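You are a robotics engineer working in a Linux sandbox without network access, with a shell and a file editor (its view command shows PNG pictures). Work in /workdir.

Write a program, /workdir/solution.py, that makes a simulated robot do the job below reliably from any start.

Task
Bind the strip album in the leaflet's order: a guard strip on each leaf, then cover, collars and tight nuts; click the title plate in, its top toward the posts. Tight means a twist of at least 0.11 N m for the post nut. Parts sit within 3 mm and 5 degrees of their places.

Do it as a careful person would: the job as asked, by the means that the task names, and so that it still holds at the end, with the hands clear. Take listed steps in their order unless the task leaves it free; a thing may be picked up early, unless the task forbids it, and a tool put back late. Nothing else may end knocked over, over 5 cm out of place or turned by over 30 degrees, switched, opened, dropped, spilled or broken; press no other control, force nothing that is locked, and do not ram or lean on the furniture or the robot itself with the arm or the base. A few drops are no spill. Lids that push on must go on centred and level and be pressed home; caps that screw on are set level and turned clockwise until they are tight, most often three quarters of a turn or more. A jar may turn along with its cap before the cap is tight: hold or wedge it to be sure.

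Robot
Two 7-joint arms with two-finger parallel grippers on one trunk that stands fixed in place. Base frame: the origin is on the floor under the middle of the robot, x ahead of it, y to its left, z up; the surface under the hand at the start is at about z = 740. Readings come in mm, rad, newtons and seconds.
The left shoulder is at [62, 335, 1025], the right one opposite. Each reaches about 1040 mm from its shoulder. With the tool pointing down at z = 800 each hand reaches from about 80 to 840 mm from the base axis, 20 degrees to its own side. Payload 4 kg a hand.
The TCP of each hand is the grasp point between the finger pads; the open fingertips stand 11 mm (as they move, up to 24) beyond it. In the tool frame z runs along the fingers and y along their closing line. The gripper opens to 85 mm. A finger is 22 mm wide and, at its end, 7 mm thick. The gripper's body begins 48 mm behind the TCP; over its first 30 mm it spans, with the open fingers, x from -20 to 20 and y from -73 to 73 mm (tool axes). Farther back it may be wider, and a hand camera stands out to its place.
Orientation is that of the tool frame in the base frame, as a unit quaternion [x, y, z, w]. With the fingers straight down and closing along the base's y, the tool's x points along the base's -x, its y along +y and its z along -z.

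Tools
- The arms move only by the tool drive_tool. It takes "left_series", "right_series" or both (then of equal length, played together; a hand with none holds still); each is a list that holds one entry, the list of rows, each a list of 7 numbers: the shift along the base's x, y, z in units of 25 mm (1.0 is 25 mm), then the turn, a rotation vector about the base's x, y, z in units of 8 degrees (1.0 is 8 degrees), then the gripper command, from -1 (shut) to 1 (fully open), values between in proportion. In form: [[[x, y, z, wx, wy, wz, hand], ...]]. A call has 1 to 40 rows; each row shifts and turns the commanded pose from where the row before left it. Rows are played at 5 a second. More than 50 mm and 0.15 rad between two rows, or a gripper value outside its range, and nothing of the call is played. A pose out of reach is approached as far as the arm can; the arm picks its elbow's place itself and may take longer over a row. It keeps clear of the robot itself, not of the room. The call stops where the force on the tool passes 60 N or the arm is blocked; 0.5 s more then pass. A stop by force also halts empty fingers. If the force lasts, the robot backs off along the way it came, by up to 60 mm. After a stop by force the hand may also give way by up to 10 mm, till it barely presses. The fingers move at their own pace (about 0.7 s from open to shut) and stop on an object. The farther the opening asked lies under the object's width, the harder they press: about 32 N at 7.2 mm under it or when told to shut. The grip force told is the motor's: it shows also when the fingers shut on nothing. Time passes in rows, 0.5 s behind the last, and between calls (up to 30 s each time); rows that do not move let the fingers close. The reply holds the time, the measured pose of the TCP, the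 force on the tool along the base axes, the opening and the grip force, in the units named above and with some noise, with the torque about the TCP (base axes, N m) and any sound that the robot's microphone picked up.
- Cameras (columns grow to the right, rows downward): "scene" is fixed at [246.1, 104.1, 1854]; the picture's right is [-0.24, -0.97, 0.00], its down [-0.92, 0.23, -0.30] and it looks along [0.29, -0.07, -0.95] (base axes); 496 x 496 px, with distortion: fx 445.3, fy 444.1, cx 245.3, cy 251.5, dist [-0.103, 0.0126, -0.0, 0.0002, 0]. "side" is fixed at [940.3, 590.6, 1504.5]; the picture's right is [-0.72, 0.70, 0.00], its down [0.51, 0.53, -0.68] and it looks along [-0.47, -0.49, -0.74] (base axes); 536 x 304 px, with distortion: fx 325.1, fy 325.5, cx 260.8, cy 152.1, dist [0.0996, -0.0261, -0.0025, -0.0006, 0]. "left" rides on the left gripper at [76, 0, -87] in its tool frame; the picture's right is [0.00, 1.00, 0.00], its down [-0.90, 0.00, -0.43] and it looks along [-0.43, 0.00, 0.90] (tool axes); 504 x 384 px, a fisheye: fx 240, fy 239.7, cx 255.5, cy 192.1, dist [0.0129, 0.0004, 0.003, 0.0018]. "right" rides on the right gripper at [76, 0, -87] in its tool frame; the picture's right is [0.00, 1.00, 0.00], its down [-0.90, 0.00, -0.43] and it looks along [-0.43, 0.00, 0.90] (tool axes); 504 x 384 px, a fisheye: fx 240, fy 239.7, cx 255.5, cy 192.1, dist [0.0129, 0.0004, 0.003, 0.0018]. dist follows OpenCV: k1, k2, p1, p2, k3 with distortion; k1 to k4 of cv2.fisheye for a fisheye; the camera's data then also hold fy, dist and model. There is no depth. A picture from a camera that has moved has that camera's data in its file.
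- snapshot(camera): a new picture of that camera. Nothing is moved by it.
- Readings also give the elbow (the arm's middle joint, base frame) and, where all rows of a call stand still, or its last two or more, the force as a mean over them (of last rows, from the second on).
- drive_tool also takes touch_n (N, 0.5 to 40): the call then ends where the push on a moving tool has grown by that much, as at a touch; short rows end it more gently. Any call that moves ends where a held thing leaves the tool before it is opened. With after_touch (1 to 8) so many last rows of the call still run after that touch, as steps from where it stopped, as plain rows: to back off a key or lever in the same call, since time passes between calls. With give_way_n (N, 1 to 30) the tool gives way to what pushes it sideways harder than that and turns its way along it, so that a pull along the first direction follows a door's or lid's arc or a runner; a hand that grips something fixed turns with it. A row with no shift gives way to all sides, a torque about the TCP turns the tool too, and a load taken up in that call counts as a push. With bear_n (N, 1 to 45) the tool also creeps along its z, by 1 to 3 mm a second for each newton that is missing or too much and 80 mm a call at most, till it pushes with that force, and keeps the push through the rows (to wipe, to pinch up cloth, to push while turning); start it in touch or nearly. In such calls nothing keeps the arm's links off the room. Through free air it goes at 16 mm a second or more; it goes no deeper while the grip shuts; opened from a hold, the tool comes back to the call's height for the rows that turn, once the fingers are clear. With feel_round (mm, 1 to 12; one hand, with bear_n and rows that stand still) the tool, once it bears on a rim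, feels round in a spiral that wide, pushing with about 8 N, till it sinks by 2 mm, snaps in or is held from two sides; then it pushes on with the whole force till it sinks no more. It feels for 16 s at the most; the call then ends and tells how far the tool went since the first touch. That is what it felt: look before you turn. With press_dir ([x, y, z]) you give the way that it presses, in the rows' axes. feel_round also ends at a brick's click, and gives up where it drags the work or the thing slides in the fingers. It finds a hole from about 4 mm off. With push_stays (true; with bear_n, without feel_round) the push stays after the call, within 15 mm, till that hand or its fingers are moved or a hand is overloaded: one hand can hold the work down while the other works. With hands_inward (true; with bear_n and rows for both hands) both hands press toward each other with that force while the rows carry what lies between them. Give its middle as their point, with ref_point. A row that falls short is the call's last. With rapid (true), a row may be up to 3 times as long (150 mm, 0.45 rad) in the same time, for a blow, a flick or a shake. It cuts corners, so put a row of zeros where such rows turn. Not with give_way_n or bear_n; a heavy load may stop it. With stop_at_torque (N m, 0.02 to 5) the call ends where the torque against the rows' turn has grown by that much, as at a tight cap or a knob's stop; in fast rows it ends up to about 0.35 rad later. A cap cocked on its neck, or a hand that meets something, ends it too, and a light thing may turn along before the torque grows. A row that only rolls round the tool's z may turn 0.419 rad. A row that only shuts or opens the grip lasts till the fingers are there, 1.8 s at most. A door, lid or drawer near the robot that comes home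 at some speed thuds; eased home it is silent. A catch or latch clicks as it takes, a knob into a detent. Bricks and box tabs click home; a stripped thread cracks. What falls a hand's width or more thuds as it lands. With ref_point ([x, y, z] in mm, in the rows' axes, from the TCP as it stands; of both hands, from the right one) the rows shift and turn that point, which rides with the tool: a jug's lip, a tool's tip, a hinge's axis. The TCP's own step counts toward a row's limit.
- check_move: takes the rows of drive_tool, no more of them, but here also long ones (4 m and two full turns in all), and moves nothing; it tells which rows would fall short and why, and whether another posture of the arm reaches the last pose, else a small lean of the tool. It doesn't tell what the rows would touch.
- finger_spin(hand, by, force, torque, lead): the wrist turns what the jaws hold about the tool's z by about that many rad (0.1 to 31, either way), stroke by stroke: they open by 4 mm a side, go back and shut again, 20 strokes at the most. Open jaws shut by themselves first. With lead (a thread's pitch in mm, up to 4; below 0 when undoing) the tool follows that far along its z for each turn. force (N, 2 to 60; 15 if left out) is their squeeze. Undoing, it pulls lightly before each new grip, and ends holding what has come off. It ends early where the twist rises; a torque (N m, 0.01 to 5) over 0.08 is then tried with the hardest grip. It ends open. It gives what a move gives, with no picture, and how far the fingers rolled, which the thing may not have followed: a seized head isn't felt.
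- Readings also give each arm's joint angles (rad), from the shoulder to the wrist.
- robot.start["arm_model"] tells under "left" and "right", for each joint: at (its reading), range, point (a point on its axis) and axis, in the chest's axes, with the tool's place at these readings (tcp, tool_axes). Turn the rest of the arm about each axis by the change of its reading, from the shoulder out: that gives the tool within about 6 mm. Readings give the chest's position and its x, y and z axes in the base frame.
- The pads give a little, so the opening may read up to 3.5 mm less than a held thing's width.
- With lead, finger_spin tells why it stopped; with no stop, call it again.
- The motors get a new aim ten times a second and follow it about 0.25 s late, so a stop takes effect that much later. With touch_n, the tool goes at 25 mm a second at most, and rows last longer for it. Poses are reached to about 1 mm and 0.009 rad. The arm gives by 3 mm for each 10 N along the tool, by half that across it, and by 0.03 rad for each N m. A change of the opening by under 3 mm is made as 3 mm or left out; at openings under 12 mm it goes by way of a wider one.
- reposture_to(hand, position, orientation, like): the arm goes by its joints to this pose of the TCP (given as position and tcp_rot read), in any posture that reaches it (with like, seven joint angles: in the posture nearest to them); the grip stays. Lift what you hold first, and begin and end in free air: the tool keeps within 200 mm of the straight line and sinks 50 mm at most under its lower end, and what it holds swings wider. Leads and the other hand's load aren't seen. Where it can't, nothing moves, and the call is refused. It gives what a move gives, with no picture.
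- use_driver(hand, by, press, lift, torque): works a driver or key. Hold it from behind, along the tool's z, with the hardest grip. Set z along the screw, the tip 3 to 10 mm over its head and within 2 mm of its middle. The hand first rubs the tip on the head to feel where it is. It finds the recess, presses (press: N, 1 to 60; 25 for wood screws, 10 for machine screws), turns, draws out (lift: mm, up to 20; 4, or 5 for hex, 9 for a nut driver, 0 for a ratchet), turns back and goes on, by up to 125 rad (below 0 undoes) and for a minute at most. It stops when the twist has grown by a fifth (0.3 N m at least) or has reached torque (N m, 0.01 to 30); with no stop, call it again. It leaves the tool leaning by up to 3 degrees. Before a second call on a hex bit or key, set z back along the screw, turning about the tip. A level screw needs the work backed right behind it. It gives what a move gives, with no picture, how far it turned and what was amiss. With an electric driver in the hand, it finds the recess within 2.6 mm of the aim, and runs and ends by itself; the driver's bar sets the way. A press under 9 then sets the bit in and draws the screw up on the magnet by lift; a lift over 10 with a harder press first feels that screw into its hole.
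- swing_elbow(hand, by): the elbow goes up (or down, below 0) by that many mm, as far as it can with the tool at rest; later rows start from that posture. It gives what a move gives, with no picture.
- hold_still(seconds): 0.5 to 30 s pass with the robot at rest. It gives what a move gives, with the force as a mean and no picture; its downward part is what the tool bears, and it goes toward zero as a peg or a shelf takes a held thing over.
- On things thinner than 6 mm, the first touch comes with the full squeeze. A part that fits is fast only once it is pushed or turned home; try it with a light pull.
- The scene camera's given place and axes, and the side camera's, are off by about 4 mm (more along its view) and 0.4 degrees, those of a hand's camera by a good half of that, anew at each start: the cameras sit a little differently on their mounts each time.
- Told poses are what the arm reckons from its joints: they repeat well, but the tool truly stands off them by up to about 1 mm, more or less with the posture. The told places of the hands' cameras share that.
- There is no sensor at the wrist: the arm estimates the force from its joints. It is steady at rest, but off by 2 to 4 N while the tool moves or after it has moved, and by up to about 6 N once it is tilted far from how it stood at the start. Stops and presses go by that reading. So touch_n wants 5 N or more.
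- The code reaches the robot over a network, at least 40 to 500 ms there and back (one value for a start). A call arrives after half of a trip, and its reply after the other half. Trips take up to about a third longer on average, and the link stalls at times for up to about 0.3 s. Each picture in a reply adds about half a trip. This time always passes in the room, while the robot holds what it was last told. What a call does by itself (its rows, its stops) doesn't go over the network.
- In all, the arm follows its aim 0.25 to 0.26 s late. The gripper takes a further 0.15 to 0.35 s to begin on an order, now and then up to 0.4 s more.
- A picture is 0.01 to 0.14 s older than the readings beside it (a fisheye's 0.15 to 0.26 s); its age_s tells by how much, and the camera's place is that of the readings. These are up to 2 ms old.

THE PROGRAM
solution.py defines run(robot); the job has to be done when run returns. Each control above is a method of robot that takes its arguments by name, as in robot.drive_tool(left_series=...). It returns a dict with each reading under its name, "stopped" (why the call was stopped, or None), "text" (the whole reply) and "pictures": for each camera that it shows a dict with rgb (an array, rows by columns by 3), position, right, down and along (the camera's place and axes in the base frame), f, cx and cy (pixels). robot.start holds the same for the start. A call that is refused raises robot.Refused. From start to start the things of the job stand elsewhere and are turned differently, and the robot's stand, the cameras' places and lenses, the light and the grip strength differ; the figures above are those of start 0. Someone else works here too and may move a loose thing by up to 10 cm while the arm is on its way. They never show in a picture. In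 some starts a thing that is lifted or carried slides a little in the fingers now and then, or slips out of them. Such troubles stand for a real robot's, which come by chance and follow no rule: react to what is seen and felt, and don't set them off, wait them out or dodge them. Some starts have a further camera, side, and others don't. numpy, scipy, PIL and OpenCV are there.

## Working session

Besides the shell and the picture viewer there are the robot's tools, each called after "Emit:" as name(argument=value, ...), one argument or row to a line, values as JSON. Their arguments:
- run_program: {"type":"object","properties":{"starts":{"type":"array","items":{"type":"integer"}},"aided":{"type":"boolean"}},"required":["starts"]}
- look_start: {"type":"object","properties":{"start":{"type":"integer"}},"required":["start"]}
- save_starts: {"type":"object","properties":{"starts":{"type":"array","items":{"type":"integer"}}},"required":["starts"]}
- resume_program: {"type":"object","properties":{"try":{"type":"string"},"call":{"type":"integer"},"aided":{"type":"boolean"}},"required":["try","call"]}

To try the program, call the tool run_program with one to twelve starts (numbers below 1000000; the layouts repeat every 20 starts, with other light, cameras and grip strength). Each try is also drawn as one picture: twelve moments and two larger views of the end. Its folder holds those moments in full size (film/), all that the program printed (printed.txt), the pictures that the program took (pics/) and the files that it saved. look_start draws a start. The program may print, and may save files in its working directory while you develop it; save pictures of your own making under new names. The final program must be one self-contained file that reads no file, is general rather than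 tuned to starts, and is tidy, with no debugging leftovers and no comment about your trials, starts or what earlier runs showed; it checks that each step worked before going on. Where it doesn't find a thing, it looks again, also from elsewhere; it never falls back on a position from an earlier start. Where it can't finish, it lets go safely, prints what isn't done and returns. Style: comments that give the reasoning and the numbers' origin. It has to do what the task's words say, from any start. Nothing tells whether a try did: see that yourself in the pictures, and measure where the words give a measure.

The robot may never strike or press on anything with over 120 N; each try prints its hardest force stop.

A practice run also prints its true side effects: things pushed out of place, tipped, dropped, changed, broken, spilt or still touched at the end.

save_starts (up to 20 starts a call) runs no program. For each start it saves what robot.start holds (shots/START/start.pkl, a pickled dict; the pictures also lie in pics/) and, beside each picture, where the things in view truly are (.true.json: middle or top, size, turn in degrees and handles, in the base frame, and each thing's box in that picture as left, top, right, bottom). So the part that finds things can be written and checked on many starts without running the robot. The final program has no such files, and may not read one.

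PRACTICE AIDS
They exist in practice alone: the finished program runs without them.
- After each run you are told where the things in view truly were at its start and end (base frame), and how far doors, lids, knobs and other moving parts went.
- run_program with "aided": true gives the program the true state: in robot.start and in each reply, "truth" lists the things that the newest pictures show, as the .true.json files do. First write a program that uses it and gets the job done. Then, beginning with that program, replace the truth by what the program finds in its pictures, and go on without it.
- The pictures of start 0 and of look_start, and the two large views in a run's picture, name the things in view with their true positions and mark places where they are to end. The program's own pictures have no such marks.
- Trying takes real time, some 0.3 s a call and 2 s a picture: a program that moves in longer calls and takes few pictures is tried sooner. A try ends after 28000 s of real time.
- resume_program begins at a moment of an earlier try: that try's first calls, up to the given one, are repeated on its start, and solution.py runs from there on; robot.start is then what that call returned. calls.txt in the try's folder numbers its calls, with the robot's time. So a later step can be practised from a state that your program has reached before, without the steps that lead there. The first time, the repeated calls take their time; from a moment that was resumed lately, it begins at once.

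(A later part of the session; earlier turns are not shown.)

```bash
cd /workdir && cat src/d_parts.py src/d_sight.py
```

```text
# ---------------------------------------------------------------- the parts
# A part's frame has its origin under its middle, x along it and y toward the posts' side.
# Outlines are drawn 0.2 mm inside the nominal size because the edges are eased.

def leaf_edges(eye):
    body = outline(rectangle(71.8, -27.8, 10.3, 6), 6, eye)
    hinge = outline(rectangle(71.8, 12.5, 27.8, 2), 2, eye)
    return np.vstack([body[body[:, 4] < 0.5], hinge[hinge[:, 4] > -0.5], rectangle(55.3, -22.0, 3.4, 6, -1)]
                     + [bore(x, y, 2, 2, eye) for x, y in POSTS])


def strip_edges(eye):
    return np.vstack([outline(rectangle(71.9, -7.4, 7.4, 4, -1), 0, eye)]
                     + [bore(x, 0, 4, 0, eye, 1) for x, _ in POSTS])


def cover_edges(eye):
    return np.vstack([outline(rectangle(74.8, -28.8, 28.8, 7), 7, eye), rectangle(29.6, -19.5, 1.6, 7)]
                     + [bore(x, y, 7, 7, eye) for x, y in POSTS])


def board_outline(eye):
    return outline(rectangle(74.8, -29.8, 29.8, 7.7, 1), 7.4, eye)


def post_edges(eye, foot):
    """Both posts above a height. The tip is chamfered over its last 1.2 mm."""
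    edges = []
    for x, y in POSTS:
        tip = ring(x, y, POST_TOP - 1.2, POST_R, 0, 12)
        slant = facing(tip, eye)
        edges += [flanks(x, y, foot, POST_TOP - 1, POST_R, eye), tip[(slant < 0.02) & (slant > -1)]]
    return np.vstack(edges)


def board_edges(eye):
    return np.vstack([board_outline(eye), post_edges(eye, 20)])


def plate_edges(eye):
    return outline(rectangle(28.8, -9.7, 9.7, 9), 8.7, eye)


def collar_edges(eye):
    return np.vstack([outline(ring(0, 0, 6, 8.9, 0, 36), 6, eye), ring(0, 0, 6, HOLE_R, 0, 12)])


def nut_edges(eye):
    return outline(ring(0, 0, 8, 10.5, -1, 40), 7.8, eye)


class Kind:
    """A kind of part: its size, its edge model, its chroma less that of the wood, the tone in
    which it stands out, the height of what it is laid out on, and its bite: how far above its
    underside the fingertips end in a grip. Grips are as deep as rack and seat allow, up to
    10.5 mm, so that a part which slides in the fingers is still held."""

    def __init__(self, name, size, edges, colour, tone=None, base=RAIL, bite=-8.5):
        self.name, self.size, self.edges, self.base, self.bite = name, size, edges, base, bite
        self.colour, self.tone = np.array(colour), tone or toward(colour)
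        self.length, self.width, self.height = size
        self.round, self.long = self.length == self.width, self.length > 100
        # Glare turns a flat face of brass or of a warm colour white.
        self.tones = [self.tone, white] if colour[1] < -0.2 and not self.round else [self.tone]
        if self.round:
            self.contour = ring(0, 0, 0.6 * self.height, self.width / 2 + 0.4, 0, 32)
        else:
            self.contour = rectangle(self.length / 2, -self.width / 2, self.width / 2, self.height - 1)

    def turns(self, span, step):
        """Turns up to span either way, so close that the part's ends move by 1.5 steps between them."""
        return [0] if self.round else np.linspace(-span, span, 2 * int(span * self.length / (170 * step) + 1) + 1)


MAROON = (0.4, 0.33)
BOARD = Kind("back board", (150, 60, 8), board_edges, MAROON, base=0, bite=0.3)
# In the leaflet's order, from the bottom up. BODY is the width of a leaf without its hinge.
LEAVES = [Kind(name + " leaf", (144, 56, 6), leaf_edges, colour) for name, colour in (
    ("yellow", (0.01, -0.57)), ("blue", (-0.51, 0.64)), ("red", (0.62, 0.2)),
    ("green", (-0.6, -0.11)), ("orange", (0.29, -0.31)), ("purple", (0.1, 0.75)))]
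BODY = 38.5
HUES = dict(zip(LEAVES, (45, 216, 3, 130, 25, 268)))
STRIP = Kind("guard strip", (144, 15, 4), strip_edges, (-0.15, 0.2), white, bite=-6.5)
COVER = Kind("cover", (150, 58, 7), cover_edges, MAROON, bite=-3.5)
PLATE = Kind("title plate", (58, 20, 9), plate_edges, (0.08, -0.69), brass, bite=2.8)
COLLAR = Kind("collar", (18, 18, 6), collar_edges, (-0.12, 0.22), black, base=0, bite=0.0)
NUT = Kind("nut", (21, 21, 11), nut_edges, (0.1, -0.8), brass, base=0, bite=0.3)


# ---------------------------------------------------------------- finding things from afar

def sight(views, contour, turns, tone, where, half, most, taken=(), step=2.5):
    """The places outside the taken boxes where at least two views show a contour, the best first.
    Each comes with its score and with the pose that each view gives it. The fixed camera may be
    30 mm off, and all its pictures count as one view."""
    half = np.round(np.array(half) / step) * step
    scores, turned = (np.array(a) for a in zip(*(score_map(v, contour, where, half, turns, step, tone) for v in views)))
    fixed = np.array([v.hand is None for v in views])
    slack = np.where(fixed, 30.0, 5.0)
    near = np.array([cv2.dilate(s, np.ones((2 * int(d / step) + 1,) * 2)) for s, d in zip(scores, slack)])
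    second = np.sort([*near[~fixed], near[fixed].max(0, initial=0)], 0)[-2]
    trusted = scores * np.where(fixed, 0.7, 1.0)[:, None, None]
    total = (second + trusted.max(0)) / 2
    turn = np.take_along_axis(turned, trusted.argmax(0)[None], 0)[0]
    points = plane(where, half, step)
    for box, size in taken:
        total[outside(points, box, size[:2]) < 4] = 0
    finds = []
    for _ in range(most):
        score, found = peak(total, turn, where, step)
        off = outside(points, found, (0, 0))
        seen = [(v, *peak(s * (off <= d), t, where, step)) for v, s, t, d in zip(views, scores, turned, slack)]
        finds.append((score, found, [(v, p) for v, s, p in seen if s > 0.75 * score]))
        size = 2 * np.abs(contour[:, :2]).max(0)
        total[outside(points, found, size) < max(size.min() / 2 - 2, 9)] = 0
    return finds


WOOD = (0.19, -0.3)


def mismatch(kind, sightings):
    """How far a thing's chroma is from that of a kind. The wood around it gives the camera's cast, and
    only the half of its face without gloss counts. In sunlight the strong colours are cut off at 255,
    so the expected ones are too; where two are, the view hardly counts."""
    errors, weights = [0.3], [1e-3]
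    for view, where in sightings:
        face = view.plan(where @ pose(z=kind.height - 1), 0.46 * np.array(kind.size[:2]) - 3, 2)[0].reshape(-1, 3)
        face = np.median(face[np.argsort(chroma(*face.T) @ kind.colour)[len(face) // 2:]], 0)
        around, wood = view.plan(at_height(where, TABLE), (200, 200), 6)
        red, green, blue = np.moveaxis(around, 2, 0)
        wood &= (blue <= green) & (green <= red + 5) & (green > 0.7 * red) & (blue > 0.5 * green) & (red < 245)
        warmth, coolth = kind.colour + (np.median(chroma(*around[wood].T), 0) if wood.sum() > 100 else WOOD)
        ratios = np.exp([warmth, 0, coolth])
        expected = np.minimum((face[ratios.argmin()] + 8) * ratios / ratios.min() - 8, 255)
        errors.append(np.linalg.norm(chroma(*face) - chroma(*expected)))
        weights.append(0.1 if np.median(face) > 240 else 1.0)
    return np.average(errors, 0, weights)


def find(kind, views, where, half, most, taken):
    """Likely poses of parts of a kind, the best first, each with a merit from its outline and colour.
    A matt part's chroma varies by 0.1 with the light, that of the dark or shiny ones by more."""
    step = 4.0 if kind.width > 50 else 2.5
    leeway = 0.25 if kind.tone is brass else 0.15 if kind in (BOARD, COVER) else 0.1
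    rated = [(score - max(0.0, mismatch(kind, seen) - leeway), found) for tone in kind.tones for score, found, seen
             in sight(views, kind.contour, kind.turns(90, step), tone, where, half, most + 3, taken, step)]
    finds = []
    for merit, found in sorted(rated, key=lambda item: -item[0]):
        if all(outside(found[:3, 3], better, kind.size[:2]) > 0.6 * kind.width for _, better in finds):
            finds.append((merit, found))
    return finds[:most]


def tint(view, leaf):
    """The saturation and hue of the half of a leaf's face that is without print. Sunlight pales
    orange and yellow from a saturation of 0.68 and lifts their hue toward 60; this is undone."""
    face = view.plan(leaf @ pose(z=5), (66, 24), 2)[0].reshape(-1, 3)
    face = np.median(face[np.argsort(face.min(1) / (face.max(1) + 1))[:len(face) // 2]], 0)
    hue, saturation, _ = cv2.cvtColor(face[None, None], cv2.COLOR_RGB2HSV)[0, 0]
    return saturation, hue * np.sqrt(min(1.0, saturation / 0.68)) if hue < 70 else hue


def find_leaves(kinds, views, where, half, taken):
    """Leaves as pairs of kind and pose. One in the sun may be as pale as the wood, so they are told
    by their outline and print, which two views must bear out. The colours are then dealt out among
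    them, each leaf's hue coming from the view in which it is the least washed out."""
    model, leaves, hues = kinds[0], [], []
    finds = [found for tone in [kind.tone for kind in kinds] + [white] for found in sight(
        views, model.contour, model.turns(90, 4), tone, where, half, 8 if tone is white else 3, taken, 4)]
    for _, rough, seen in sorted(finds, key=lambda found: -found[0]):
        if all(outside(rough[:3, 3], leaf, model.size[:2]) > 0 for leaf in leaves):
            fits = [(view, match(view, model, [p, p @ FLIP], [4, 4, 3, 2, 2, 3])) for view, p in seen]
            tints = [tint(view, found.pose) for view, found in fits if found.support > FOUND]
            if len(tints) >= 2:
                leaves.append(rough)
                hues.append(max(tints)[1])
                note("  leaf", fmt(rough), sorted(round(float(f.support), 2) for _, f in fits)[-2], np.round(max(tints), 2))  # DEV
    errors = np.abs(wrap(np.subtract.outer([HUES[kind] for kind in kinds], hues)))
    return [(kinds[i], leaves[j]) for i, j in zip(*linear_sum_assignment(np.minimum(errors, 40) ** 2)) if errors[i, j] < 35]


# The leaflet is an A3 sheet that leans back by 35 degrees. Its frame is at the middle of its
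# foot, with x pointing behind it; SHEET is the frame of its face, with y up the slope.
SHEET = pose(yaw=-90) @ twist([0, 0, 0, 55, 0, 0])


def find_leaflet(views):
    """Of all long edges on the table, the one that has a slope above it whose print shows alike in
    the hands' views. Where along the edge they agree also tells where the sheet's middle is."""
    def agreement(foot):
        plans = (grey.plan(foot @ SHEET @ pose(0, 130, 5), (480, 96), 6) for grey in greys)
        marks = [(np.tanh((image - cv2.blur(image, (9, 1)))[..., 0] / 15), valid) for image, valid in plans]
        alike = sum((a * b - 0.2 * (a * a + b * b)) * (u & v) for (a, u), (b, v) in itertools.combinations(marks, 2))
        along = np.convolve(alike.sum(0), np.ones(69), "same")
        return along.max(), foot @ pose(0, 480 - 6 * along.argmax())

    greys = [view.toned(lambda red, green, blue: cv2.GaussianBlur(green, (0, 0), 1.5))
             for view in views if view.hand is not None]
    edge = segment((0, -212, 1), (0, 212, 1), (-1, 0, 0))
    feet = [foot for tone in (paper, None) for _, foot, _ in sight(
        views, edge, np.arange(-36, 37, 1.5), tone, pose(720, 0, TABLE), (220, 240), 12, step=4)]
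    _, rough = max(map(agreement, feet), key=lambda found: found[0])
    return sight(views, edge, np.arange(-6, 7, 1.5), paper, rough, (32, 12), 1, step=4)[0][1]


# ---------------------------------------------------------------- measuring from close up
# A model on its part has a support of 0.7 to 1; turned end for end, or on another thing, it has less.
FOUND, CERTAIN = 0.68, 0.87


def match(view, kind, guesses, sigma, edges=None):
    """The best fit from several guesses; the later ones are left out once a fit is certain."""
    best, shadings = None, [view.toned(tone) for tone in {PLATE: [brass], NUT: [brass, gleam]}.get(kind, [])] + [view]
    for guess in guesses:
        for shaded in shadings:
            found = fit([shaded], edges or kind.edges, guess, sigma, (5, 4, 3, 2, 1.5))
            if best is None or found.support > best.support + 0.04:
                best = found
            if best.support > CERTAIN:
                return best
    return best


def on_level(view, kind, where, z):
    """Where a part would have to lie on another level to show at the same place in a view."""
    eye, middle = view.pose[:3, 3], apply(where, kind.height / 2 * UP)
    x, y, _ = eye + (middle - eye) * (z + kind.height / 2 - eye[2]) / (middle[2] - eye[2])
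    return pose(x, y, z, yaw_of(where))


def measure(view, kind, guess, levels=(), lies_flat=False):
    """A part within 30 mm and 12 degrees of a guess, at the guess's height or on one of the levels.
    Only a long part's size tells its height and tilt, unless it is known to lie flat; where these
    are within their noise of a level, it is taken to lie flat there."""
    def guesses():
        yield guess if kind.long else levelled(guess)
        for z, tone in itertools.product(heights, kind.tones):
            flat = levelled(guess, z)
            _, rough = peak(*score_map(view, kind.contour, flat, (30, 30), kind.turns(12, 1.5), 1.5, tone), flat, 1.5)
            yield rough
            if kind.long:
                yield rough @ FLIP

    heights = [guess[2, 3]] + [z for z in levels if abs(z - guess[2, 3]) > 2]
    in_plane = [3, 3, 0.3, 0, 0, 0 if kind.round else 3]
    found = match(view, kind, guesses(), [4, 4, 5, 4, 4, 4] if kind.long and not lies_flat else in_plane)
    note("  measure", kind.name, fmt(found.pose), round(found.support, 2), found.count)  # DEV
    z = min(levels or heights, key=lambda level: abs(level - found.pose[2, 3]))
    if kind.long and abs(z - found.pose[2, 3]) < 2.9 and np.abs(found.pose[2, :2] * kind.size[:2]).max() < 6:
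        found.pose = match(view, kind, [on_level(view, kind, found.pose, z)], in_plane).pose
    return found


def measure_leaning(view, kind, guess, levels):
    """A long part within 50 mm and 24 degrees of a guess that has one edge on a level and leans on something.
    A face seen edge on would fit any line, so it has to be turned toward the camera."""
    def shows_face(where):
        eye = apply(inv(where), view.pose[:3, 3])
        return eye[2] > 0.4 * np.linalg.norm(eye)

    finds = []
    for roll, z in itertools.product((-60, -42, -22, 0, 22, 42, 60), levels):
        slope = levelled(guess, z + abs(np.sin(np.radians(roll))) * kind.width / 2) @ twist([0, 0, 0, roll, 0, 0])
        if shows_face(slope):
            finds.append(peak(*score_map(view, kind.contour, slope, (50, 50), kind.turns(24, 2.5), 2.5, kind.tone), slope, 2.5))
    roughs = [rough for _, rough in sorted(finds, key=lambda found: -found[0])] + [guess]
    found = match(view, kind, (rough @ turn for rough in roughs for turn in (pose(), FLIP)), [6, 6, 10, 10, 8, 5])
    note("  leaning", kind.name, fmt(found.pose), round(found.support, 2), found.count)  # DEV
    return found if found.support > 0.78 and shows_face(found.pose) else Fit(guess, 0.0, 0)


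def shows_hole(view, nut):
    """Whether a nut is upside down. Its hole is at least a third darker than any point of a ring
    around it; the sheen of its dome has no such spot."""
    face = cv2.GaussianBlur(view.plan(nut @ pose(z=10), (9, 9), 0.5)[0][..., :2].mean(2), (0, 0), 1.5)
    around = cv2.erode(face, cv2.circle(np.zeros((19, 19), np.uint8), (9, 9), 9, 1))
    return (face < 0.83 * around)[12:-12, 12:-12].any()


# The main strokes of the title "COIL STRIPS" on the plate's face, as x0, y0, x1, y1.
TITLE = [(x, -2, x, 2) for x in (-22, -16.6, -13, -10.6, -7.7, 3.7, 7.6, 10, 12.8, 15.7)] + [
    (-7.7, -2.2, -5, -2.2), (-2, 1, 0.6, -1), (2, 2.2, 5.5, 2.2), (17.8, 0.5, 17.8, 2), (19.6, 1, 22.2, -1)]


def uprightness(view, plate):
    """By how much better the title reads with its top toward the plate's y than the other way.
    The letters show darker or brighter than the brass, with what it mirrors, so each quarter
    of the title is matched in the shading that suits it."""
    def detail(image):
        return cv2.GaussianBlur(image, (0, 0), 1) - cv2.GaussianBlur(image, (0, 0), sigmaX=6, sigmaY=1)

    def likeness(template):
        quarters = [[cv2.matchTemplate(image[:, x:x + 73], template[:, x:x + 48], cv2.TM_CCOEFF_NORMED)
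                     for image in shadings] for x in range(0, 192, 48)]
        return np.max(quarters, 1).mean(0).max()

    title = np.zeros((28, 192), np.float32)
    for stroke in (4 * np.array(TITLE) + (96, 14, 96, 14)).round().astype(int).tolist():
        cv2.line(title, tuple(stroke[:2]), tuple(stroke[2:]), 1, 3)
    title = detail(cv2.GaussianBlur(title, (0, 0), 1.2))
    green, yellow = (v.plan(plate @ pose(z=PLATE.height), (27, 6.5), 0.25)[0][..., 1] for v in (view, view.toned(brass)))
    shadings = [detail(green), detail(-green), detail(-yellow)]
    return likeness(title) - likeness(cv2.flip(title, -1))
```

```bash
cd /workdir && cat src/e_arm.py src/f_album.py; cat xd.py; cat w.sh; cat cr.py
```

```text
# ---------------------------------------------------------------- the arms

# With the TCP at this height the fingertips pass 15 mm above a nut on its post.
CLEAR = 850.0
# The wrist's centre lies 309.5 behind the TCP. The elbow's stops keep it between 237 and 736
# from the shoulder; a little is left spare.
WRIST, SPAN = 309.5, (241.0, 733.0)


class Trouble(Exception):
    """A step did not work out."""


class OutOfReach(Trouble):
    """No hand can get at a place."""


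class Arm:
    """One arm. Its poses are those of the hand: the TCP with z up, the camera on its -x side
    and the fingers closing along its y. load is the kind of part it holds, held that part's
    pose in the hand, and width its width between the pads."""

    def __init__(self, robot, name):
        self.robot, self.name = robot, name
        self.side = 1 if name == "left" else -1
        self.shoulder = np.array([62.0, 335.0 * self.side, 1025.0])
        self.load, self.held, self.width, self.heard = None, pose(), 0.0, ""
        self.read(robot.start)
        self.aim, self.order = self.pose, self.gap
        self.mount = inv(self.pose) @ View(robot.start["pictures"][name]).pose

    def read(self, reply):
        tool = np.eye(4)
        tool[:3, :3] = Rotation.from_quat(reply[self.name + "_tcp_rot"]).as_matrix()
        tool[:3, 3] = reply[self.name + "_position"]
        self.pose = tool @ DOWN
        self.gap = reply[self.name + "_finger_gap"]
        self.joints = reply[self.name + "_joint angles"]
        self.wrist = -self.side * np.degrees(self.joints[6])
        self.stopped = reply.get("stopped") or ""
        self.heard += str(reply.get("heard") or "")

    def look(self):
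        """The camera's place is derived from the hand's reading: its told place wanders 1 mm against that."""
        picture = self.robot.snapshot(camera=self.name)["pictures"][self.name]
        return View(picture).ride(self.pose, self.mount, self.gap)

    def untwist_shoulder(self):
        """A shoulder that is wound half round reaches the same poses only as far as its stop. With the
        upper arm upright, as it is when parked, it unwinds while the hand stays nearly still."""
        if self.joints[1] < 0 or abs(self.joints[2]) > 1.5:
            tool = self.pose @ DOWN
            with suppress(self.robot.Refused):
                self.read(self.robot.reposture_to(
                    hand=self.name, position=tool[:3, 3].tolist(), like=[-0.65, 0.1, 0.0, 2.1, 0.0, 1.0, 0.65],
                    orientation=Rotation.from_matrix(tool[:3, :3]).as_quat().tolist()))
            note("untwisted", self.name, self.joints, six(inv(self.aim) @ self.pose))  # DEV
            self.aim = self.pose

    def safe_height(self):
        """A load is carried no higher than it takes for its lowest corner to pass 10 mm above the posts."""
        if not self.load:
            return CLEAR
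        part = self.pose @ self.held
        hang = self.pose[2, 3] - part[2, 3] + np.abs(part[2, :2]) @ self.load.size[:2] / 2
        return TABLE + POST_TOP + 10 + max(reach(self.gap), hang)

    def easy_yaw(self, where):
        """The wrist is in the middle of its range when the camera is on the side away from the shoulder."""
        x, y, _ = where[:3, 3] - self.shoulder
        return np.degrees(np.arctan2(y, x)) - 180.0

    def winding(self, where):
        return wrap(yaw_of(where) - self.easy_yaw(where))

    def strain(self, where):
        return abs(self.winding(where))

    def _extension(self, where):
        """The level way from the shoulder to the wrist, its length, and the limits of that length."""
        way = apply(where, WRIST * UP) - self.shoulder
        return way[:2], np.hypot(*way[:2]), np.sqrt(np.maximum(np.square(SPAN) - way[2] ** 2, 0))

    def margin(self, where):
        """How far a pose lies inside the arm's reach, which is taken to end 150 across the middle."""
        _, length, (near, far) = self._extension(where)
        return min(length - near, far - length, self.side * where[1, 3] + 150)

    def _state(self, where):
        """Place, yaw, pitch and roll. Yaw is counted from the wrist's middle, so no turn crosses its stop."""
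        yaw, pitch, roll = Rotation.from_matrix(where[:3, :3]).as_euler("ZYX", degrees=True)
        easy = self.easy_yaw(where)
        return np.r_[where[:3, 3], easy + wrap(yaw - easy), pitch, roll]

    def _path(self, targets, step):
        """Poses along straight lines through the targets, each drawn into reach. They are at most
        step mm and 8 degrees apart, or 23 degrees where the hand only rolls."""
        state = self._state(self.aim)
        wound = self.easy_yaw(self.aim) + self.wrist
        state[3] = wound + wrap(state[3] - wound)
        for target in targets:
            goal = self._state(target)
            change = goal - state
            rolls = np.abs(np.delete(change, 3)).max() < 1e-6 and tilt_of(target) < 0.01
            count = int(max(np.linalg.norm(change[:3]) / step, np.linalg.norm(change[3:]) / (23.1 if rolls else 8))) + 1
            for between in np.linspace(state, goal, count + 1)[1:]:
                where = twist([*between[:3], *Rotation.from_euler("ZYX", between[3:], True).as_rotvec(degrees=True)])
                way, length, limits = self._extension(where)
                yield pose(*way * (np.clip(length, *limits) / length - 1)) @ where
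            state = goal

    def push(self, *targets, step=5.0, **options):
        """A move in which the hand may bear on something. Rows add to the commanded pose, which is
        not told, so aim keeps count of it; after a stop it is about where the hand is."""
        grip, rows = float(np.clip(self.order / 42.5 - 1, -1, 1)), []
        for where in list(self._path(targets, step)):
            row = np.r_[(where - self.aim)[:3, 3] / 25, untwist(where @ inv(self.aim))[3:] / 8]
            pieces = int(np.linalg.norm(row[:3]) / 1.95) + 1
            rows += [(row / pieces).round(7).tolist() + [grip]] * pieces
            self.aim = where
        rows += [[0.0] * 6 + [grip]] * (1 if targets else 2)
        for first in range(0, len(rows), 40):
            try:
                self.read(self.robot.drive_tool(**{self.name + "_series": [rows[first:first + 40]]}, **options))
            except self.robot.Refused as refusal:
                self.stopped = f"refused: {refusal}"
            if self.stopped:
                self.aim = self.pose
                break
        # The pads give by up to 3.5 mm; fingers that close by more have lost their part.
        if self.load and self.gap < self.width - 5:
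            raise Trouble(f"the {self.load.name} is not in the fingers")
        if self.stopped and "as much as was asked" not in self.stopped:
            raise Trouble(f"the {self.name} arm {self.stopped}")

    def go(self, *targets, step=40.0):
        """A move through free air. The hand settles up to 0.5 mm off the commanded pose, so one
        reading corrects the count of that pose only in part, unless it is far off."""
        for tolerance in (1.5, 3.0):
            self.push(*targets, step=step)
            off = untwist(inv(self.aim) @ self.pose)
            error = max(np.linalg.norm(off[:3]), np.linalg.norm(off[3:]))
            if error < tolerance:
                self.aim = self.aim @ twist(0.35 * off)
                return
            note("  astray", self.name, off.round(1))  # DEV
            if error > 12:
                # More than the count can be off: something holds the hand back, so the push is taken off.
                self.push(self.pose)
                break
            self.aim, targets = self.pose, targets[-1:]
        self.aim = self.pose
        raise Trouble(f"the {self.name} arm fell short")

    def feel(self, target, force=8, step=4.0):
        """Goes toward a target till the hand touches something; tells how far above it the hand stays."""
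        self.push(target, step=step, touch_n=force)
        note("  feel", self.name, six(inv(target) @ self.pose), bool(self.stopped))  # DEV
        return self.pose[2, 3] - target[2, 3]

    def wriggle(self, depth, radius):
        """Goes down in circles that widen and close again, so that a hole finds its post. The arm is
        soft, 1.2 N for each mm, so what stays caught is pressed only lightly."""
        s = np.linspace(0, 1, 21)[1:]
        circle = radius * np.sqrt(np.abs(np.sin(np.pi * s))) * np.exp(5j * np.pi * s)
        self.push(*(pose(c.real, c.imag, -z) @ self.aim for c, z in zip(circle, depth * s)))
        note("  wriggle", six(inv(self.aim) @ self.pose))  # DEV

    def ease(self):
        """Takes the downward push off without lifting the hand. Free of it, the hand shows the commanded height."""
        self.push(at_height(self.aim, self.pose[2, 3]))
        self.aim = at_height(self.aim, self.pose[2, 3])

    def jaws(self, gap):
        self.order = gap
        self.push()

    def grip(self, kind, where, width):
        """Closes 8 mm under the width, for about 23 N. The pads centre and square a flat part."""
        self.load, self.held, self.width = kind, inv(self.pose) @ where, width
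        self.jaws(width - 8)
        self.held = inv(self.pose) @ where
        self.held[1, 3] = self.held[1, 1] * (kind.width - width) / 2
        if tilt_of(self.held) < 2:
            self.held = pose(*self.held[:3, 3], 0 if kind.round else 180 * round(yaw_of(self.held) / 180))
        note("  grip", self.name, kind.name, self.gap, six(self.held))  # DEV
        if self.gap > width + 4:
            raise Trouble(f"the fingers did not close on the {kind.name}")

    def look_at_load(self):
        """Measures how the load sits in the hand, and gives the view. A long part can be followed if it
        slides or swings between the pads. In a small one a slide down looks like a shift toward the
        camera, and is taken for one unless it is more than a grip can be off. The near wall of a
        brass part mirrors what is below it, so only its far edges count."""
        def far_edges(eye):
            edges = kind.edges(eye)
            return edges[facing(edges, eye) < 0.15]

        view, kind = self.look(), self.load
        expected = self.pose @ self.held
        if kind.long:
            slides = (twist([x, 0, z, 0, pitch, 0]) for pitch in (0, 6, -6, 12, -12) for x in (0, 5, -5) for z in (0, -4, -8))
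            found = match(view, kind, (expected @ slide for slide in slides), [1.5, 1, 1.5, 1.5, 2, 1])
            sure = found.support > FOUND
        else:
            found = match(view, kind, (self.pose @ pose(x) @ self.held for x in (0, -2.5)), [1.5, 0.3, 0, 0, 0, 0],
                          far_edges if kind.tone is brass else None)
            shift = (inv(self.pose) @ found.pose - self.held)[0, 3]
            sure = found.support > (0.6 if kind is PLATE else 0.45) and -4.5 < shift < 2.2
            if shift < (-1.5 if kind.tone is brass else -0.8):
                ray = apply(self.held, kind.height / 2 * UP) - self.mount[:3, 3]
                found.pose = expected @ pose(z=-shift * ray[2] / ray[0])
        note("  load", six(inv(expected) @ found.pose), round(found.support, 2), self.gap)  # DEV
        if not sure:
            raise Trouble(f"the {kind.name} has shifted in the fingers")
        self.held, view.blockers = inv(self.pose) @ found.pose, [(found.pose, kind.size)]
        return view


# ---------------------------------------------------------------- the album

class Album:
    """The back board's pose, and the parts on it so far with their seats in its frame."""

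    def __init__(self, where):
        self.pose, self.parts = where, [(BOARD, pose())]

    def top(self):
        return [(kind, seat) for kind, seat in self.parts if kind.long][-1]

    def height(self):
        kind, seat = self.top()
        return seat[2, 3] + kind.height

    def fittings(self):
        return [(self.pose @ seat, kind.size) for kind, seat in self.parts if not kind.long]

    def boxes(self):
        posts = [(self.pose @ pose(*post), (5, 5, POST_TOP)) for post in POSTS]
        return [(self.pose, (*BOARD.size[:2], self.height()))] + posts + self.fittings()

    def track(self, view, top=None, by_posts=True):
        """Finds the album by its top layer, or by a new top, which has to prove to lie flat at its height.
        As a layer has 0.7 mm of play, the posts and the board's foot then refine the pose. Tells whether
        the album was found."""
        def fixed_edges(eye):
            foot = board_outline(eye)
            return np.vstack([foot[(facing(foot, eye) > 0) | (kind is BOARD)], post_edges(eye, seat[2, 3] + kind.height + 2)])

        kind, seat = top or self.top()
        view.blockers += self.fittings()
        layer = measure(view, kind, self.pose @ seat, lies_flat=top is None)
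        if layer.support < FOUND or tilt_of(layer.pose) > 1 or abs(layer.pose[2, 3] - TABLE - seat[2, 3]) > 2.5:
            return False
        # A strip looks the same end for end.
        turned = kind is STRIP and abs(wrap(yaw_of(layer.pose) - yaw_of(self.pose))) > 90
        where = layer.pose @ (FLIP if turned else pose()) @ inv(seat)
        posts = fit([view], fixed_edges, where, [0.7, 0.7, 0.3, 0, 0, 0.5], (3, 2, 1.5))
        note("  track", six(inv(self.pose) @ where), "posts", six(inv(where) @ posts.pose), round(posts.support, 2), posts.count)  # DEV
        # A new layer, or one far from where it was, counts only with the posts in it, or as the cover that is on.
        needed = 0.62 if apart(where, self.pose) > 5 else 0.45 if top else 0.0
        if posts.support < needed and (top or kind is not COVER):
            return False
        self.pose = levelled(posts.pose if by_posts and posts.support > 0.45 else where, TABLE)
        return True

import random as _rd
DROP={'due':False,'step':None,'left':0}
_grip=Arm.grip
def grip(self,kind,where,width):
    _grip(self,kind,where,width)
    if kind is BOARD: return
    if DROP['step']!=len(job.todo):
        DROP['step']=len(job.todo); DROP['left']=2 if kind is NUT else int(_rd.random()<(0.22 if kind in LEAVES else 0.12 if kind is STRIP else 0.8 if kind is PLATE else 0.5))
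    DROP['due']=DROP['left']>0; DROP['skip']=_rd.random()<0.25
Arm.grip=grip
def _drive(s,**kw):
    call=_Rec.__getattr__(s,'drive_tool')
    if s.clock>2300: note('OUT OF TIME'); raise _End
    (key,(rows,)),=[(k,v) for k,v in kw.items() if k.endswith('series')]
    arm=[a for a in job.bench.arms if key.startswith(a.name)][0]
    if not (DROP['due'] and arm.load): return call(**kw)
    if DROP['skip']: DROP['skip']=False; return call(**kw)
    DROP['due']=False; DROP['left']-=1
    n=len(rows); g=rows[0][6]; k=_rd.randint(1,min(n,26)); rows=rows+[[0.0]*6+[g]]*6
    rep=dict(call(**{key:[rows[:k]+[r[:6]+[min(1,g+0.45)] for r in rows[k:k+4]]+[[0.0]*6+[min(1,g+0.45)]]+[[0.0]*6+[g]]*3]}))
    note('DROP',arm.load.name,k,n); rep['stopped']='lost'; return rep
_Rec.drive_tool=_drive
def experiment(job):
    _rd.seed(sum(R.start['right_position'])+R.start['pictures']['scene']['f']); b=job.bench
    job.prepare(); low=0
    while job.todo:
        kind,seats=job.todo[0]
        if kind is not NUT: seats=[pose(z=-low)@s for s in seats]
        taken=[seat for other,seat in job.album.parts if other is kind and kind.round]
        for i in range(12):
            try: job.add(kind,[s for s in seats if all(apart(s,t)>1 for t in taken)]); note('OK',kind.name,i) if i else 0; break
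            except Trouble as t:
                note('TROUBLE',t)
                if 'to be seen' in str(t) or i==11:
                    note('FAILED',kind.name); b.recover(); job.seat=None; b.wanted[kind]-=1; b.attempts=[]
                    if kind is COVER or 'album' in str(t): return
                    if kind in LEAVES: low+=6; job.todo.pop(0); b.wanted[STRIP]-=1
                    break
        job.todo.pop(0)
        if kind is PLATE: b.survey()
    note('DONE')
#!/bin/bash
# w.sh run a b [pattern to leave out]
awk -v a=$2 -v b=$3 '$1>=a && $1<=b' /workdir/runs/$1/dev.txt | grep -v "${4:-track\|wriggle\| == \|untwisted}" | awk '{$2=""; print}' | cut -c1-${5:-120}
import sys
from dev import *
ims=[]
for a in sys.argv[2:]:
    run,idx=a.split(':'); L=log(run); S=snaps(L)
    for i in idx.split(','):
        i=min(s for s in S if s>=int(i))
        im=lpic(L,i)['rgb']; im=cv2.resize(im,(504,384)) if im.shape[:2]!=(384,504) else im
        im=im[20:290,90:420].copy(); cv2.putText(im,run[9:]+':%d'%i,(4,14),0,0.5,(0,0,255),1); ims.append(im)
n=int(sys.argv[1])
while len(ims)%n: ims.append(ims[0]*0)
save(np.vstack([np.hstack(ims[i:i+n]) for i in range(0,len(ims),n)]),'s')
```

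```bash
cd /workdir && for s in 72 73 76 77; do echo == $s; grep -n "nut" runs/036_start$s/dev.txt | tail -32 | cut -c1-200; done
```

```text
== 72
438:483 976s   measure nut [515.5 6.9 740.0 y-0.0 t0.0] 0.85 40
440:485 978s   measure nut [515.0 7.1 740.0 y-0.0 t0.0] 0.88 40
444:488 984s   grip left nut 20.4 [0.4 -0.0 -24.7 0.0 0.0 0.0]
445:490 990s DROP nut 12 13
446:490 990s TROUBLE the nut is not in the fingers
447:490 990s == nut 0
449:493 994s   measure nut [646.2 33.9 791.0 y-163.2 t0.0] 1.0 40
451:495 996s   measure nut [645.6 33.9 791.0 y-163.2 t0.0] 0.92 40
455:499 1005s   grip left nut 20.9 [0.6 0.0 -28.9 0.0 0.0 0.0]
459:503 1014s DROP nut 7 14
460:503 1014s TROUBLE the nut is not in the fingers
461:503 1014s == nut 0
464:506 1019s   rise nut [0.0 -0.0 4.7 0.0 0.0 0.0] 0.45
467:508 1022s   rise nut [0.0 -0.1 1.4 0.0 0.0 0.0] 0.37
470:510 1024s   rise nut [-0.0 0.0 1.2 0.0 0.0 0.0] 0.33
472:512 1028s   measure nut [660.9 39.8 791.0 y-75.4 t0.0] 0.5 40
473:518 1038s around nut [(0.95, '[552.0 59.7 740.0 y-0.0 t0.0]'), (0.92, '[659.8 38.7 791.0 y-72.6 t0.0]'), (0.68, '[642.0 27.2 740.0 y-0.0 t0.0]'), (0.25, '[680.7 -28.1 791.0 y-72.6 t0.0]')]
475:520 1041s   measure nut [552.7 59.6 740.0 y-0.0 t0.0] 0.82 40
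477:522 1044s   measure nut [552.2 59.6 740.0 y-0.0 t0.0] 0.9 40
481:525 1050s   grip left nut 20.9 [0.0 -0.0 -24.9 0.0 0.0 0.0]
490:539 1082s   rise nut [-0.0 -0.1 4.1 0.0 0.0 0.0] 0.95
503:588 1226s   rise nut [0.0 -0.1 1.3 0.0 0.0 0.0] 0.82
504:588 1226s OK nut 2
505:588 1226s == nut 0
507:605 1267s survey nut [(0.84, '[687.5 67.5 740.0 y-0.0 t0.0]'), (0.7, '[690.0 42.5 740.0 y-0.0 t0.0]'), (0.69, '[645.0 -47.5 740.0 y-0.0 t0.0]')]
509:607 1274s   measure nut [671.9 38.1 791.0 y-0.0 t0.0] 0.78 40
510:623 1310s survey nut [(0.77, '[700.0 27.5 740.0 y-0.0 t0.0]'), (0.63, '[700.0 70.0 740.0 y-0.0 t0.0]'), (0.57, '[665.0 87.5 740.0 y-0.0 t0.0]')]
512:625 1317s   measure nut [671.4 42.9 791.1 y-0.0 t0.0] 0.75 40
514:627 1320s   measure nut [698.9 40.6 740.0 y-0.0 t0.0] 0.25 40
516:629 1324s   measure nut [659.9 78.8 750.0 y-0.0 t0.0] 0.32 40
517:629 1324s TROUBLE no nut is to be seen within reach
518:629 1324s FAILED nut
== 73
480:545 964s   grip left nut 20.8 [-0.4 0.0 -24.5 0.0 0.0 0.0]
490:560 995s   rise nut [-0.1 0.2 4.0 0.0 0.0 0.0] 0.92
503:610 1127s   rise nut [-0.0 -0.5 -0.4 0.0 0.0 -0.0] 0.95
504:610 1127s OK nut 2
505:610 1127s == nut 0
507:612 1131s   measure nut [497.3 42.6 740.0 y-0.0 t0.0] 0.88 40
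509:614 1133s   measure nut [497.2 42.4 740.0 y-0.0 t0.0] 0.88 40
513:617 1137s   grip left nut 20.3 [-0.2 -0.0 -24.7 0.0 0.0 0.0]
514:619 1141s DROP nut 4 12
515:619 1141s TROUBLE the nut is not in the fingers
516:619 1141s == nut 0
519:624 1157s   measure nut [581.0 20.2 791.0 y178.3 t0.0] 0.42 40
520:630 1164s around nut [(0.95, '[519.6 29.1 740.0 y-0.0 t0.0]'), (0.59, '[587.1 124.1 740.0 y-0.0 t0.0]'), (0.3, '[553.8 21.0 791.0 y-84.5 t0.0]'), (0.08, '[547.3 88.2 791.0 y-84.5 t0.0]')]
522:633 1173s   measure nut [518.4 29.1 740.0 y-0.0 t0.0] 0.85 40
524:635 1175s   measure nut [518.2 28.1 740.0 y-0.0 t0.0] 0.9 40
528:638 1179s   grip left nut 20.8 [0.2 -0.0 -24.3 0.0 0.0 0.0]
529:640 1183s DROP nut 4 10
530:640 1183s TROUBLE the nut is not in the fingers
531:640 1183s == nut 0
533:644 1194s   measure nut [581.5 19.9 791.0 y-174.4 t0.0] 0.42 40
534:650 1201s around nut [(0.6, '[584.4 125.9 740.0 y-0.0 t0.0]'), (0.59, '[551.9 8.4 740.0 y-0.0 t0.0]'), (0.43, '[555.7 1.1 791.0 y-84.5 t0.0]'), (0.25, '[590.2 59.7 791.0 y-84.5 t0.0]')]
536:652 1206s   measure nut [581.9 126.5 740.0 y-0.0 t0.0] 0.15 40
538:654 1211s   measure nut [554.4 7.5 740.0 y-0.0 t0.0] 0.42 40
540:656 1217s   measure nut [581.1 20.0 791.0 y-84.5 t0.0] 0.4 40
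542:672 1245s survey nut [(0.86, '[627.5 107.5 740.0 y-0.0 t0.0]'), (0.84, '[555.0 7.5 740.0 y-0.0 t0.0]'), (0.44, '[897.5 -262.5 740.0 y-0.0 t0.0]')]
544:674 1250s   measure nut [598.3 90.2 791.1 y-0.0 t0.0] 0.82 40
545:690 1282s survey nut [(0.87, '[602.5 130.0 740.0 y-0.0 t0.0]'), (0.71, '[552.5 12.5 740.0 y-0.0 t0.0]'), (0.68, '[577.5 120.0 740.0 y-0.0 t0.0]')]
547:692 1288s   measure nut [599.6 101.0 740.0 y-0.0 t0.0] 0.42 40
549:694 1294s   measure nut [554.5 7.8 740.0 y-0.0 t0.0] 0.52 40
551:696 1298s   measure nut [605.0 87.3 791.0 y-0.0 t0.0] 0.54 28
552:696 1298s TROUBLE no nut is to be seen within reach
553:696 1298s FAILED nut
== 76
447:483 1026s   measure nut [557.5 -117.8 791.0 y172.2 t0.0] 0.85 40
451:487 1034s   grip right nut 20.5 [-0.2 0.0 -28.0 0.0 0.0 0.0]
452:489 1040s DROP nut 11 11
453:489 1040s TROUBLE the nut is not in the fingers
454:489 1040s == nut 0
456:492 1044s   measure nut [559.0 -117.6 791.0 y172.1 t0.0] 0.98 40
458:494 1047s   measure nut [558.3 -117.5 791.0 y172.1 t0.0] 0.95 40
462:498 1055s   grip right nut 20.5 [-0.0 0.0 -28.3 0.0 0.0 0.0]
471:512 1093s   rise nut [-0.0 0.3 3.6 0.0 0.0 0.0] 0.9
484:561 1239s   rise nut [0.0 0.1 2.0 0.0 0.0 -0.0] 1.0
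485:561 1239s OK nut 2
486:561 1239s == nut 0
490:566 1258s   measure nut [738.4 228.0 740.0 y-0.0 t0.0] 0.95 40
492:568 1261s   measure nut [737.8 228.3 740.0 y-0.0 t0.0] 1.0 40
496:571 1268s   grip left nut 20.8 [-0.0 -0.0 -24.4 0.0 0.0 0.0]
497:573 1273s DROP nut 8 17
498:573 1273s TROUBLE the nut is not in the fingers
499:573 1273s == nut 0
502:578 1286s   measure nut [600.9 15.7 740.0 y164.0 t0.0] 0.18 40
503:584 1297s around nut [(0.84, '[584.5 -138.1 791.0 y-106.2 t0.0]'), (0.83, '[635.4 104.7 740.0 y-0.0 t0.0]'), (0.5, '[560.4 -110.3 740.0 y-0.0 t0.0]'), (-0.15, '[549.1 -143.4 791.0 y-106.2 t0.0]')]
505:586 1301s   measure nut [587.1 -125.1 791.0 y-106.2 t0.0] 0.8 40
507:589 1310s   measure nut [636.2 104.0 740.0 y-0.0 t0.0] 0.5 40
509:592 1320s   measure nut [587.3 -125.0 791.0 y-0.0 t0.0] 0.65 40
510:607 1354s survey nut [(0.79, '[640.0 102.5 740.0 y-0.0 t0.0]'), (0.74, '[562.5 -147.5 740.0 y-0.0 t0.0]'), (0.68, '[560.0 -27.5 740.0 y-0.0 t0.0]')]
512:609 1361s   measure nut [634.6 104.2 740.0 y-0.0 t0.0] 0.5 40
513:625 1399s survey nut [(0.91, '[640.0 100.0 740.0 y-0.0 t0.0]'), (0.72, '[602.5 -130.0 740.0 y-0.0 t0.0]'), (0.71, '[580.0 -152.5 740.0 y-0.0 t0.0]')]
515:627 1405s   measure nut [633.6 102.8 750.0 y-0.0 t0.0] 0.57 40
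517:629 1410s   measure nut [635.4 103.1 750.0 y-0.0 t0.0] 0.5 40
519:632 1421s   measure nut [585.2 -122.0 791.0 y-0.0 t0.0] 1.0 40
521:634 1426s   measure nut [588.9 -119.7 791.0 y-0.0 t0.0] 0.75 40
522:634 1426s TROUBLE no nut is to be seen within reach
523:634 1426s FAILED nut
== 77
495:544 1011s   rise nut [-0.0 0.4 3.6 0.0 0.0 -0.0] 0.9
508:593 1147s   rise nut [-0.0 0.2 -0.5 0.0 0.0 0.0] 0.88
509:593 1147s OK nut 3
510:593 1147s == nut 0
512:595 1150s   measure nut [688.7 -52.6 740.0 y-0.0 t0.0] 0.82 40
514:597 1152s   measure nut [688.9 -52.6 740.0 y-0.0 t0.0] 0.85 40
518:600 1158s   grip right nut 20.7 [-0.2 -0.0 -24.4 0.0 0.0 0.0]
519:602 1162s DROP nut 5 11
520:602 1162s TROUBLE the nut is not in the fingers
521:602 1162s == nut 0
523:605 1165s   measure nut [589.3 -51.8 791.0 y170.6 t0.0] 0.45 40
524:611 1174s around nut [(0.91, '[641.4 -42.5 740.0 y-0.0 t0.0]'), (0.55, '[581.4 -105.0 740.0 y-0.0 t0.0]'), (0.54, '[604.8 -138.2 791.0 y-99.3 t0.0]'), (0.44, '[638.9 -22.1 791.0 y-99.3 t0.0]')]
526:613 1178s   measure nut [639.3 -42.5 740.0 y-0.0 t0.0] 0.9 40
528:615 1182s   measure nut [638.8 -42.1 740.0 y-0.0 t0.0] 0.75 40
532:619 1190s   grip right nut 20.5 [1.2 -0.0 -31.1 -12.8 1.5 -164.2]
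533:620 1190s set down nut [498.8 -32.3 770.5 y164.7 t8.9]
534:621 1196s DROP nut 12 12
535:621 1196s TROUBLE the nut is not in the fingers
536:621 1196s == nut 0
538:624 1199s   measure nut [478.9 -42.2 740.0 y-0.0 t0.0] 0.38 40
539:630 1208s around nut [(0.86, '[480.5 -43.6 740.0 y-0.0 t0.0]'), (0.61, '[603.0 -71.1 740.0 y-0.0 t0.0]'), (0.41, '[607.2 -138.6 791.0 y-99.3 t0.0]'), (0.13, '[567.8 -147.3 791.0 y-99.3 t0.0]')]
541:632 1212s   measure nut [478.7 -43.1 740.0 y-0.0 t0.0] 0.38 40
543:634 1216s   measure nut [590.2 -50.9 791.0 y-0.0 t0.0] 0.4 40
545:636 1218s   measure nut [608.0 -125.2 791.0 y-99.3 t0.0] 0.95 40
547:652 1250s survey nut [(0.93, '[480.0 -45.0 740.0 y-0.0 t0.0]'), (0.82, '[605.0 -170.0 740.0 y-0.0 t0.0]'), (0.71, '[580.0 -152.5 740.0 y-0.0 t0.0]')]
549:654 1255s   measure nut [477.7 -44.2 740.0 y-0.0 t0.0] 0.28 40
550:669 1285s survey nut [(0.85, '[482.5 -45.0 740.0 y-0.0 t0.0]'), (0.83, '[622.5 -125.0 740.0 y-0.0 t0.0]'), (0.81, '[625.0 -172.5 740.0 y-0.0 t0.0]')]
552:671 1290s   measure nut [483.3 -40.8 740.0 y-0.0 t0.0] 0.32 40
554:673 1294s   measure nut [604.0 -123.1 791.1 y-0.0 t0.0] 0.88 40
556:675 1296s   measure nut [598.4 -158.9 740.0 y-0.0 t0.0] 0.28 40
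557:675 1296s TROUBLE no nut is to be seen within reach
558:675 1296s FAILED nut
```

```bash
cd /workdir && python cr.py 4 036_start72:505,511,514,606 036_start73:653,693,646,648 036_start76:588,608,626,628 036_start77:623,631,653,670
```

```text
(no output)
```

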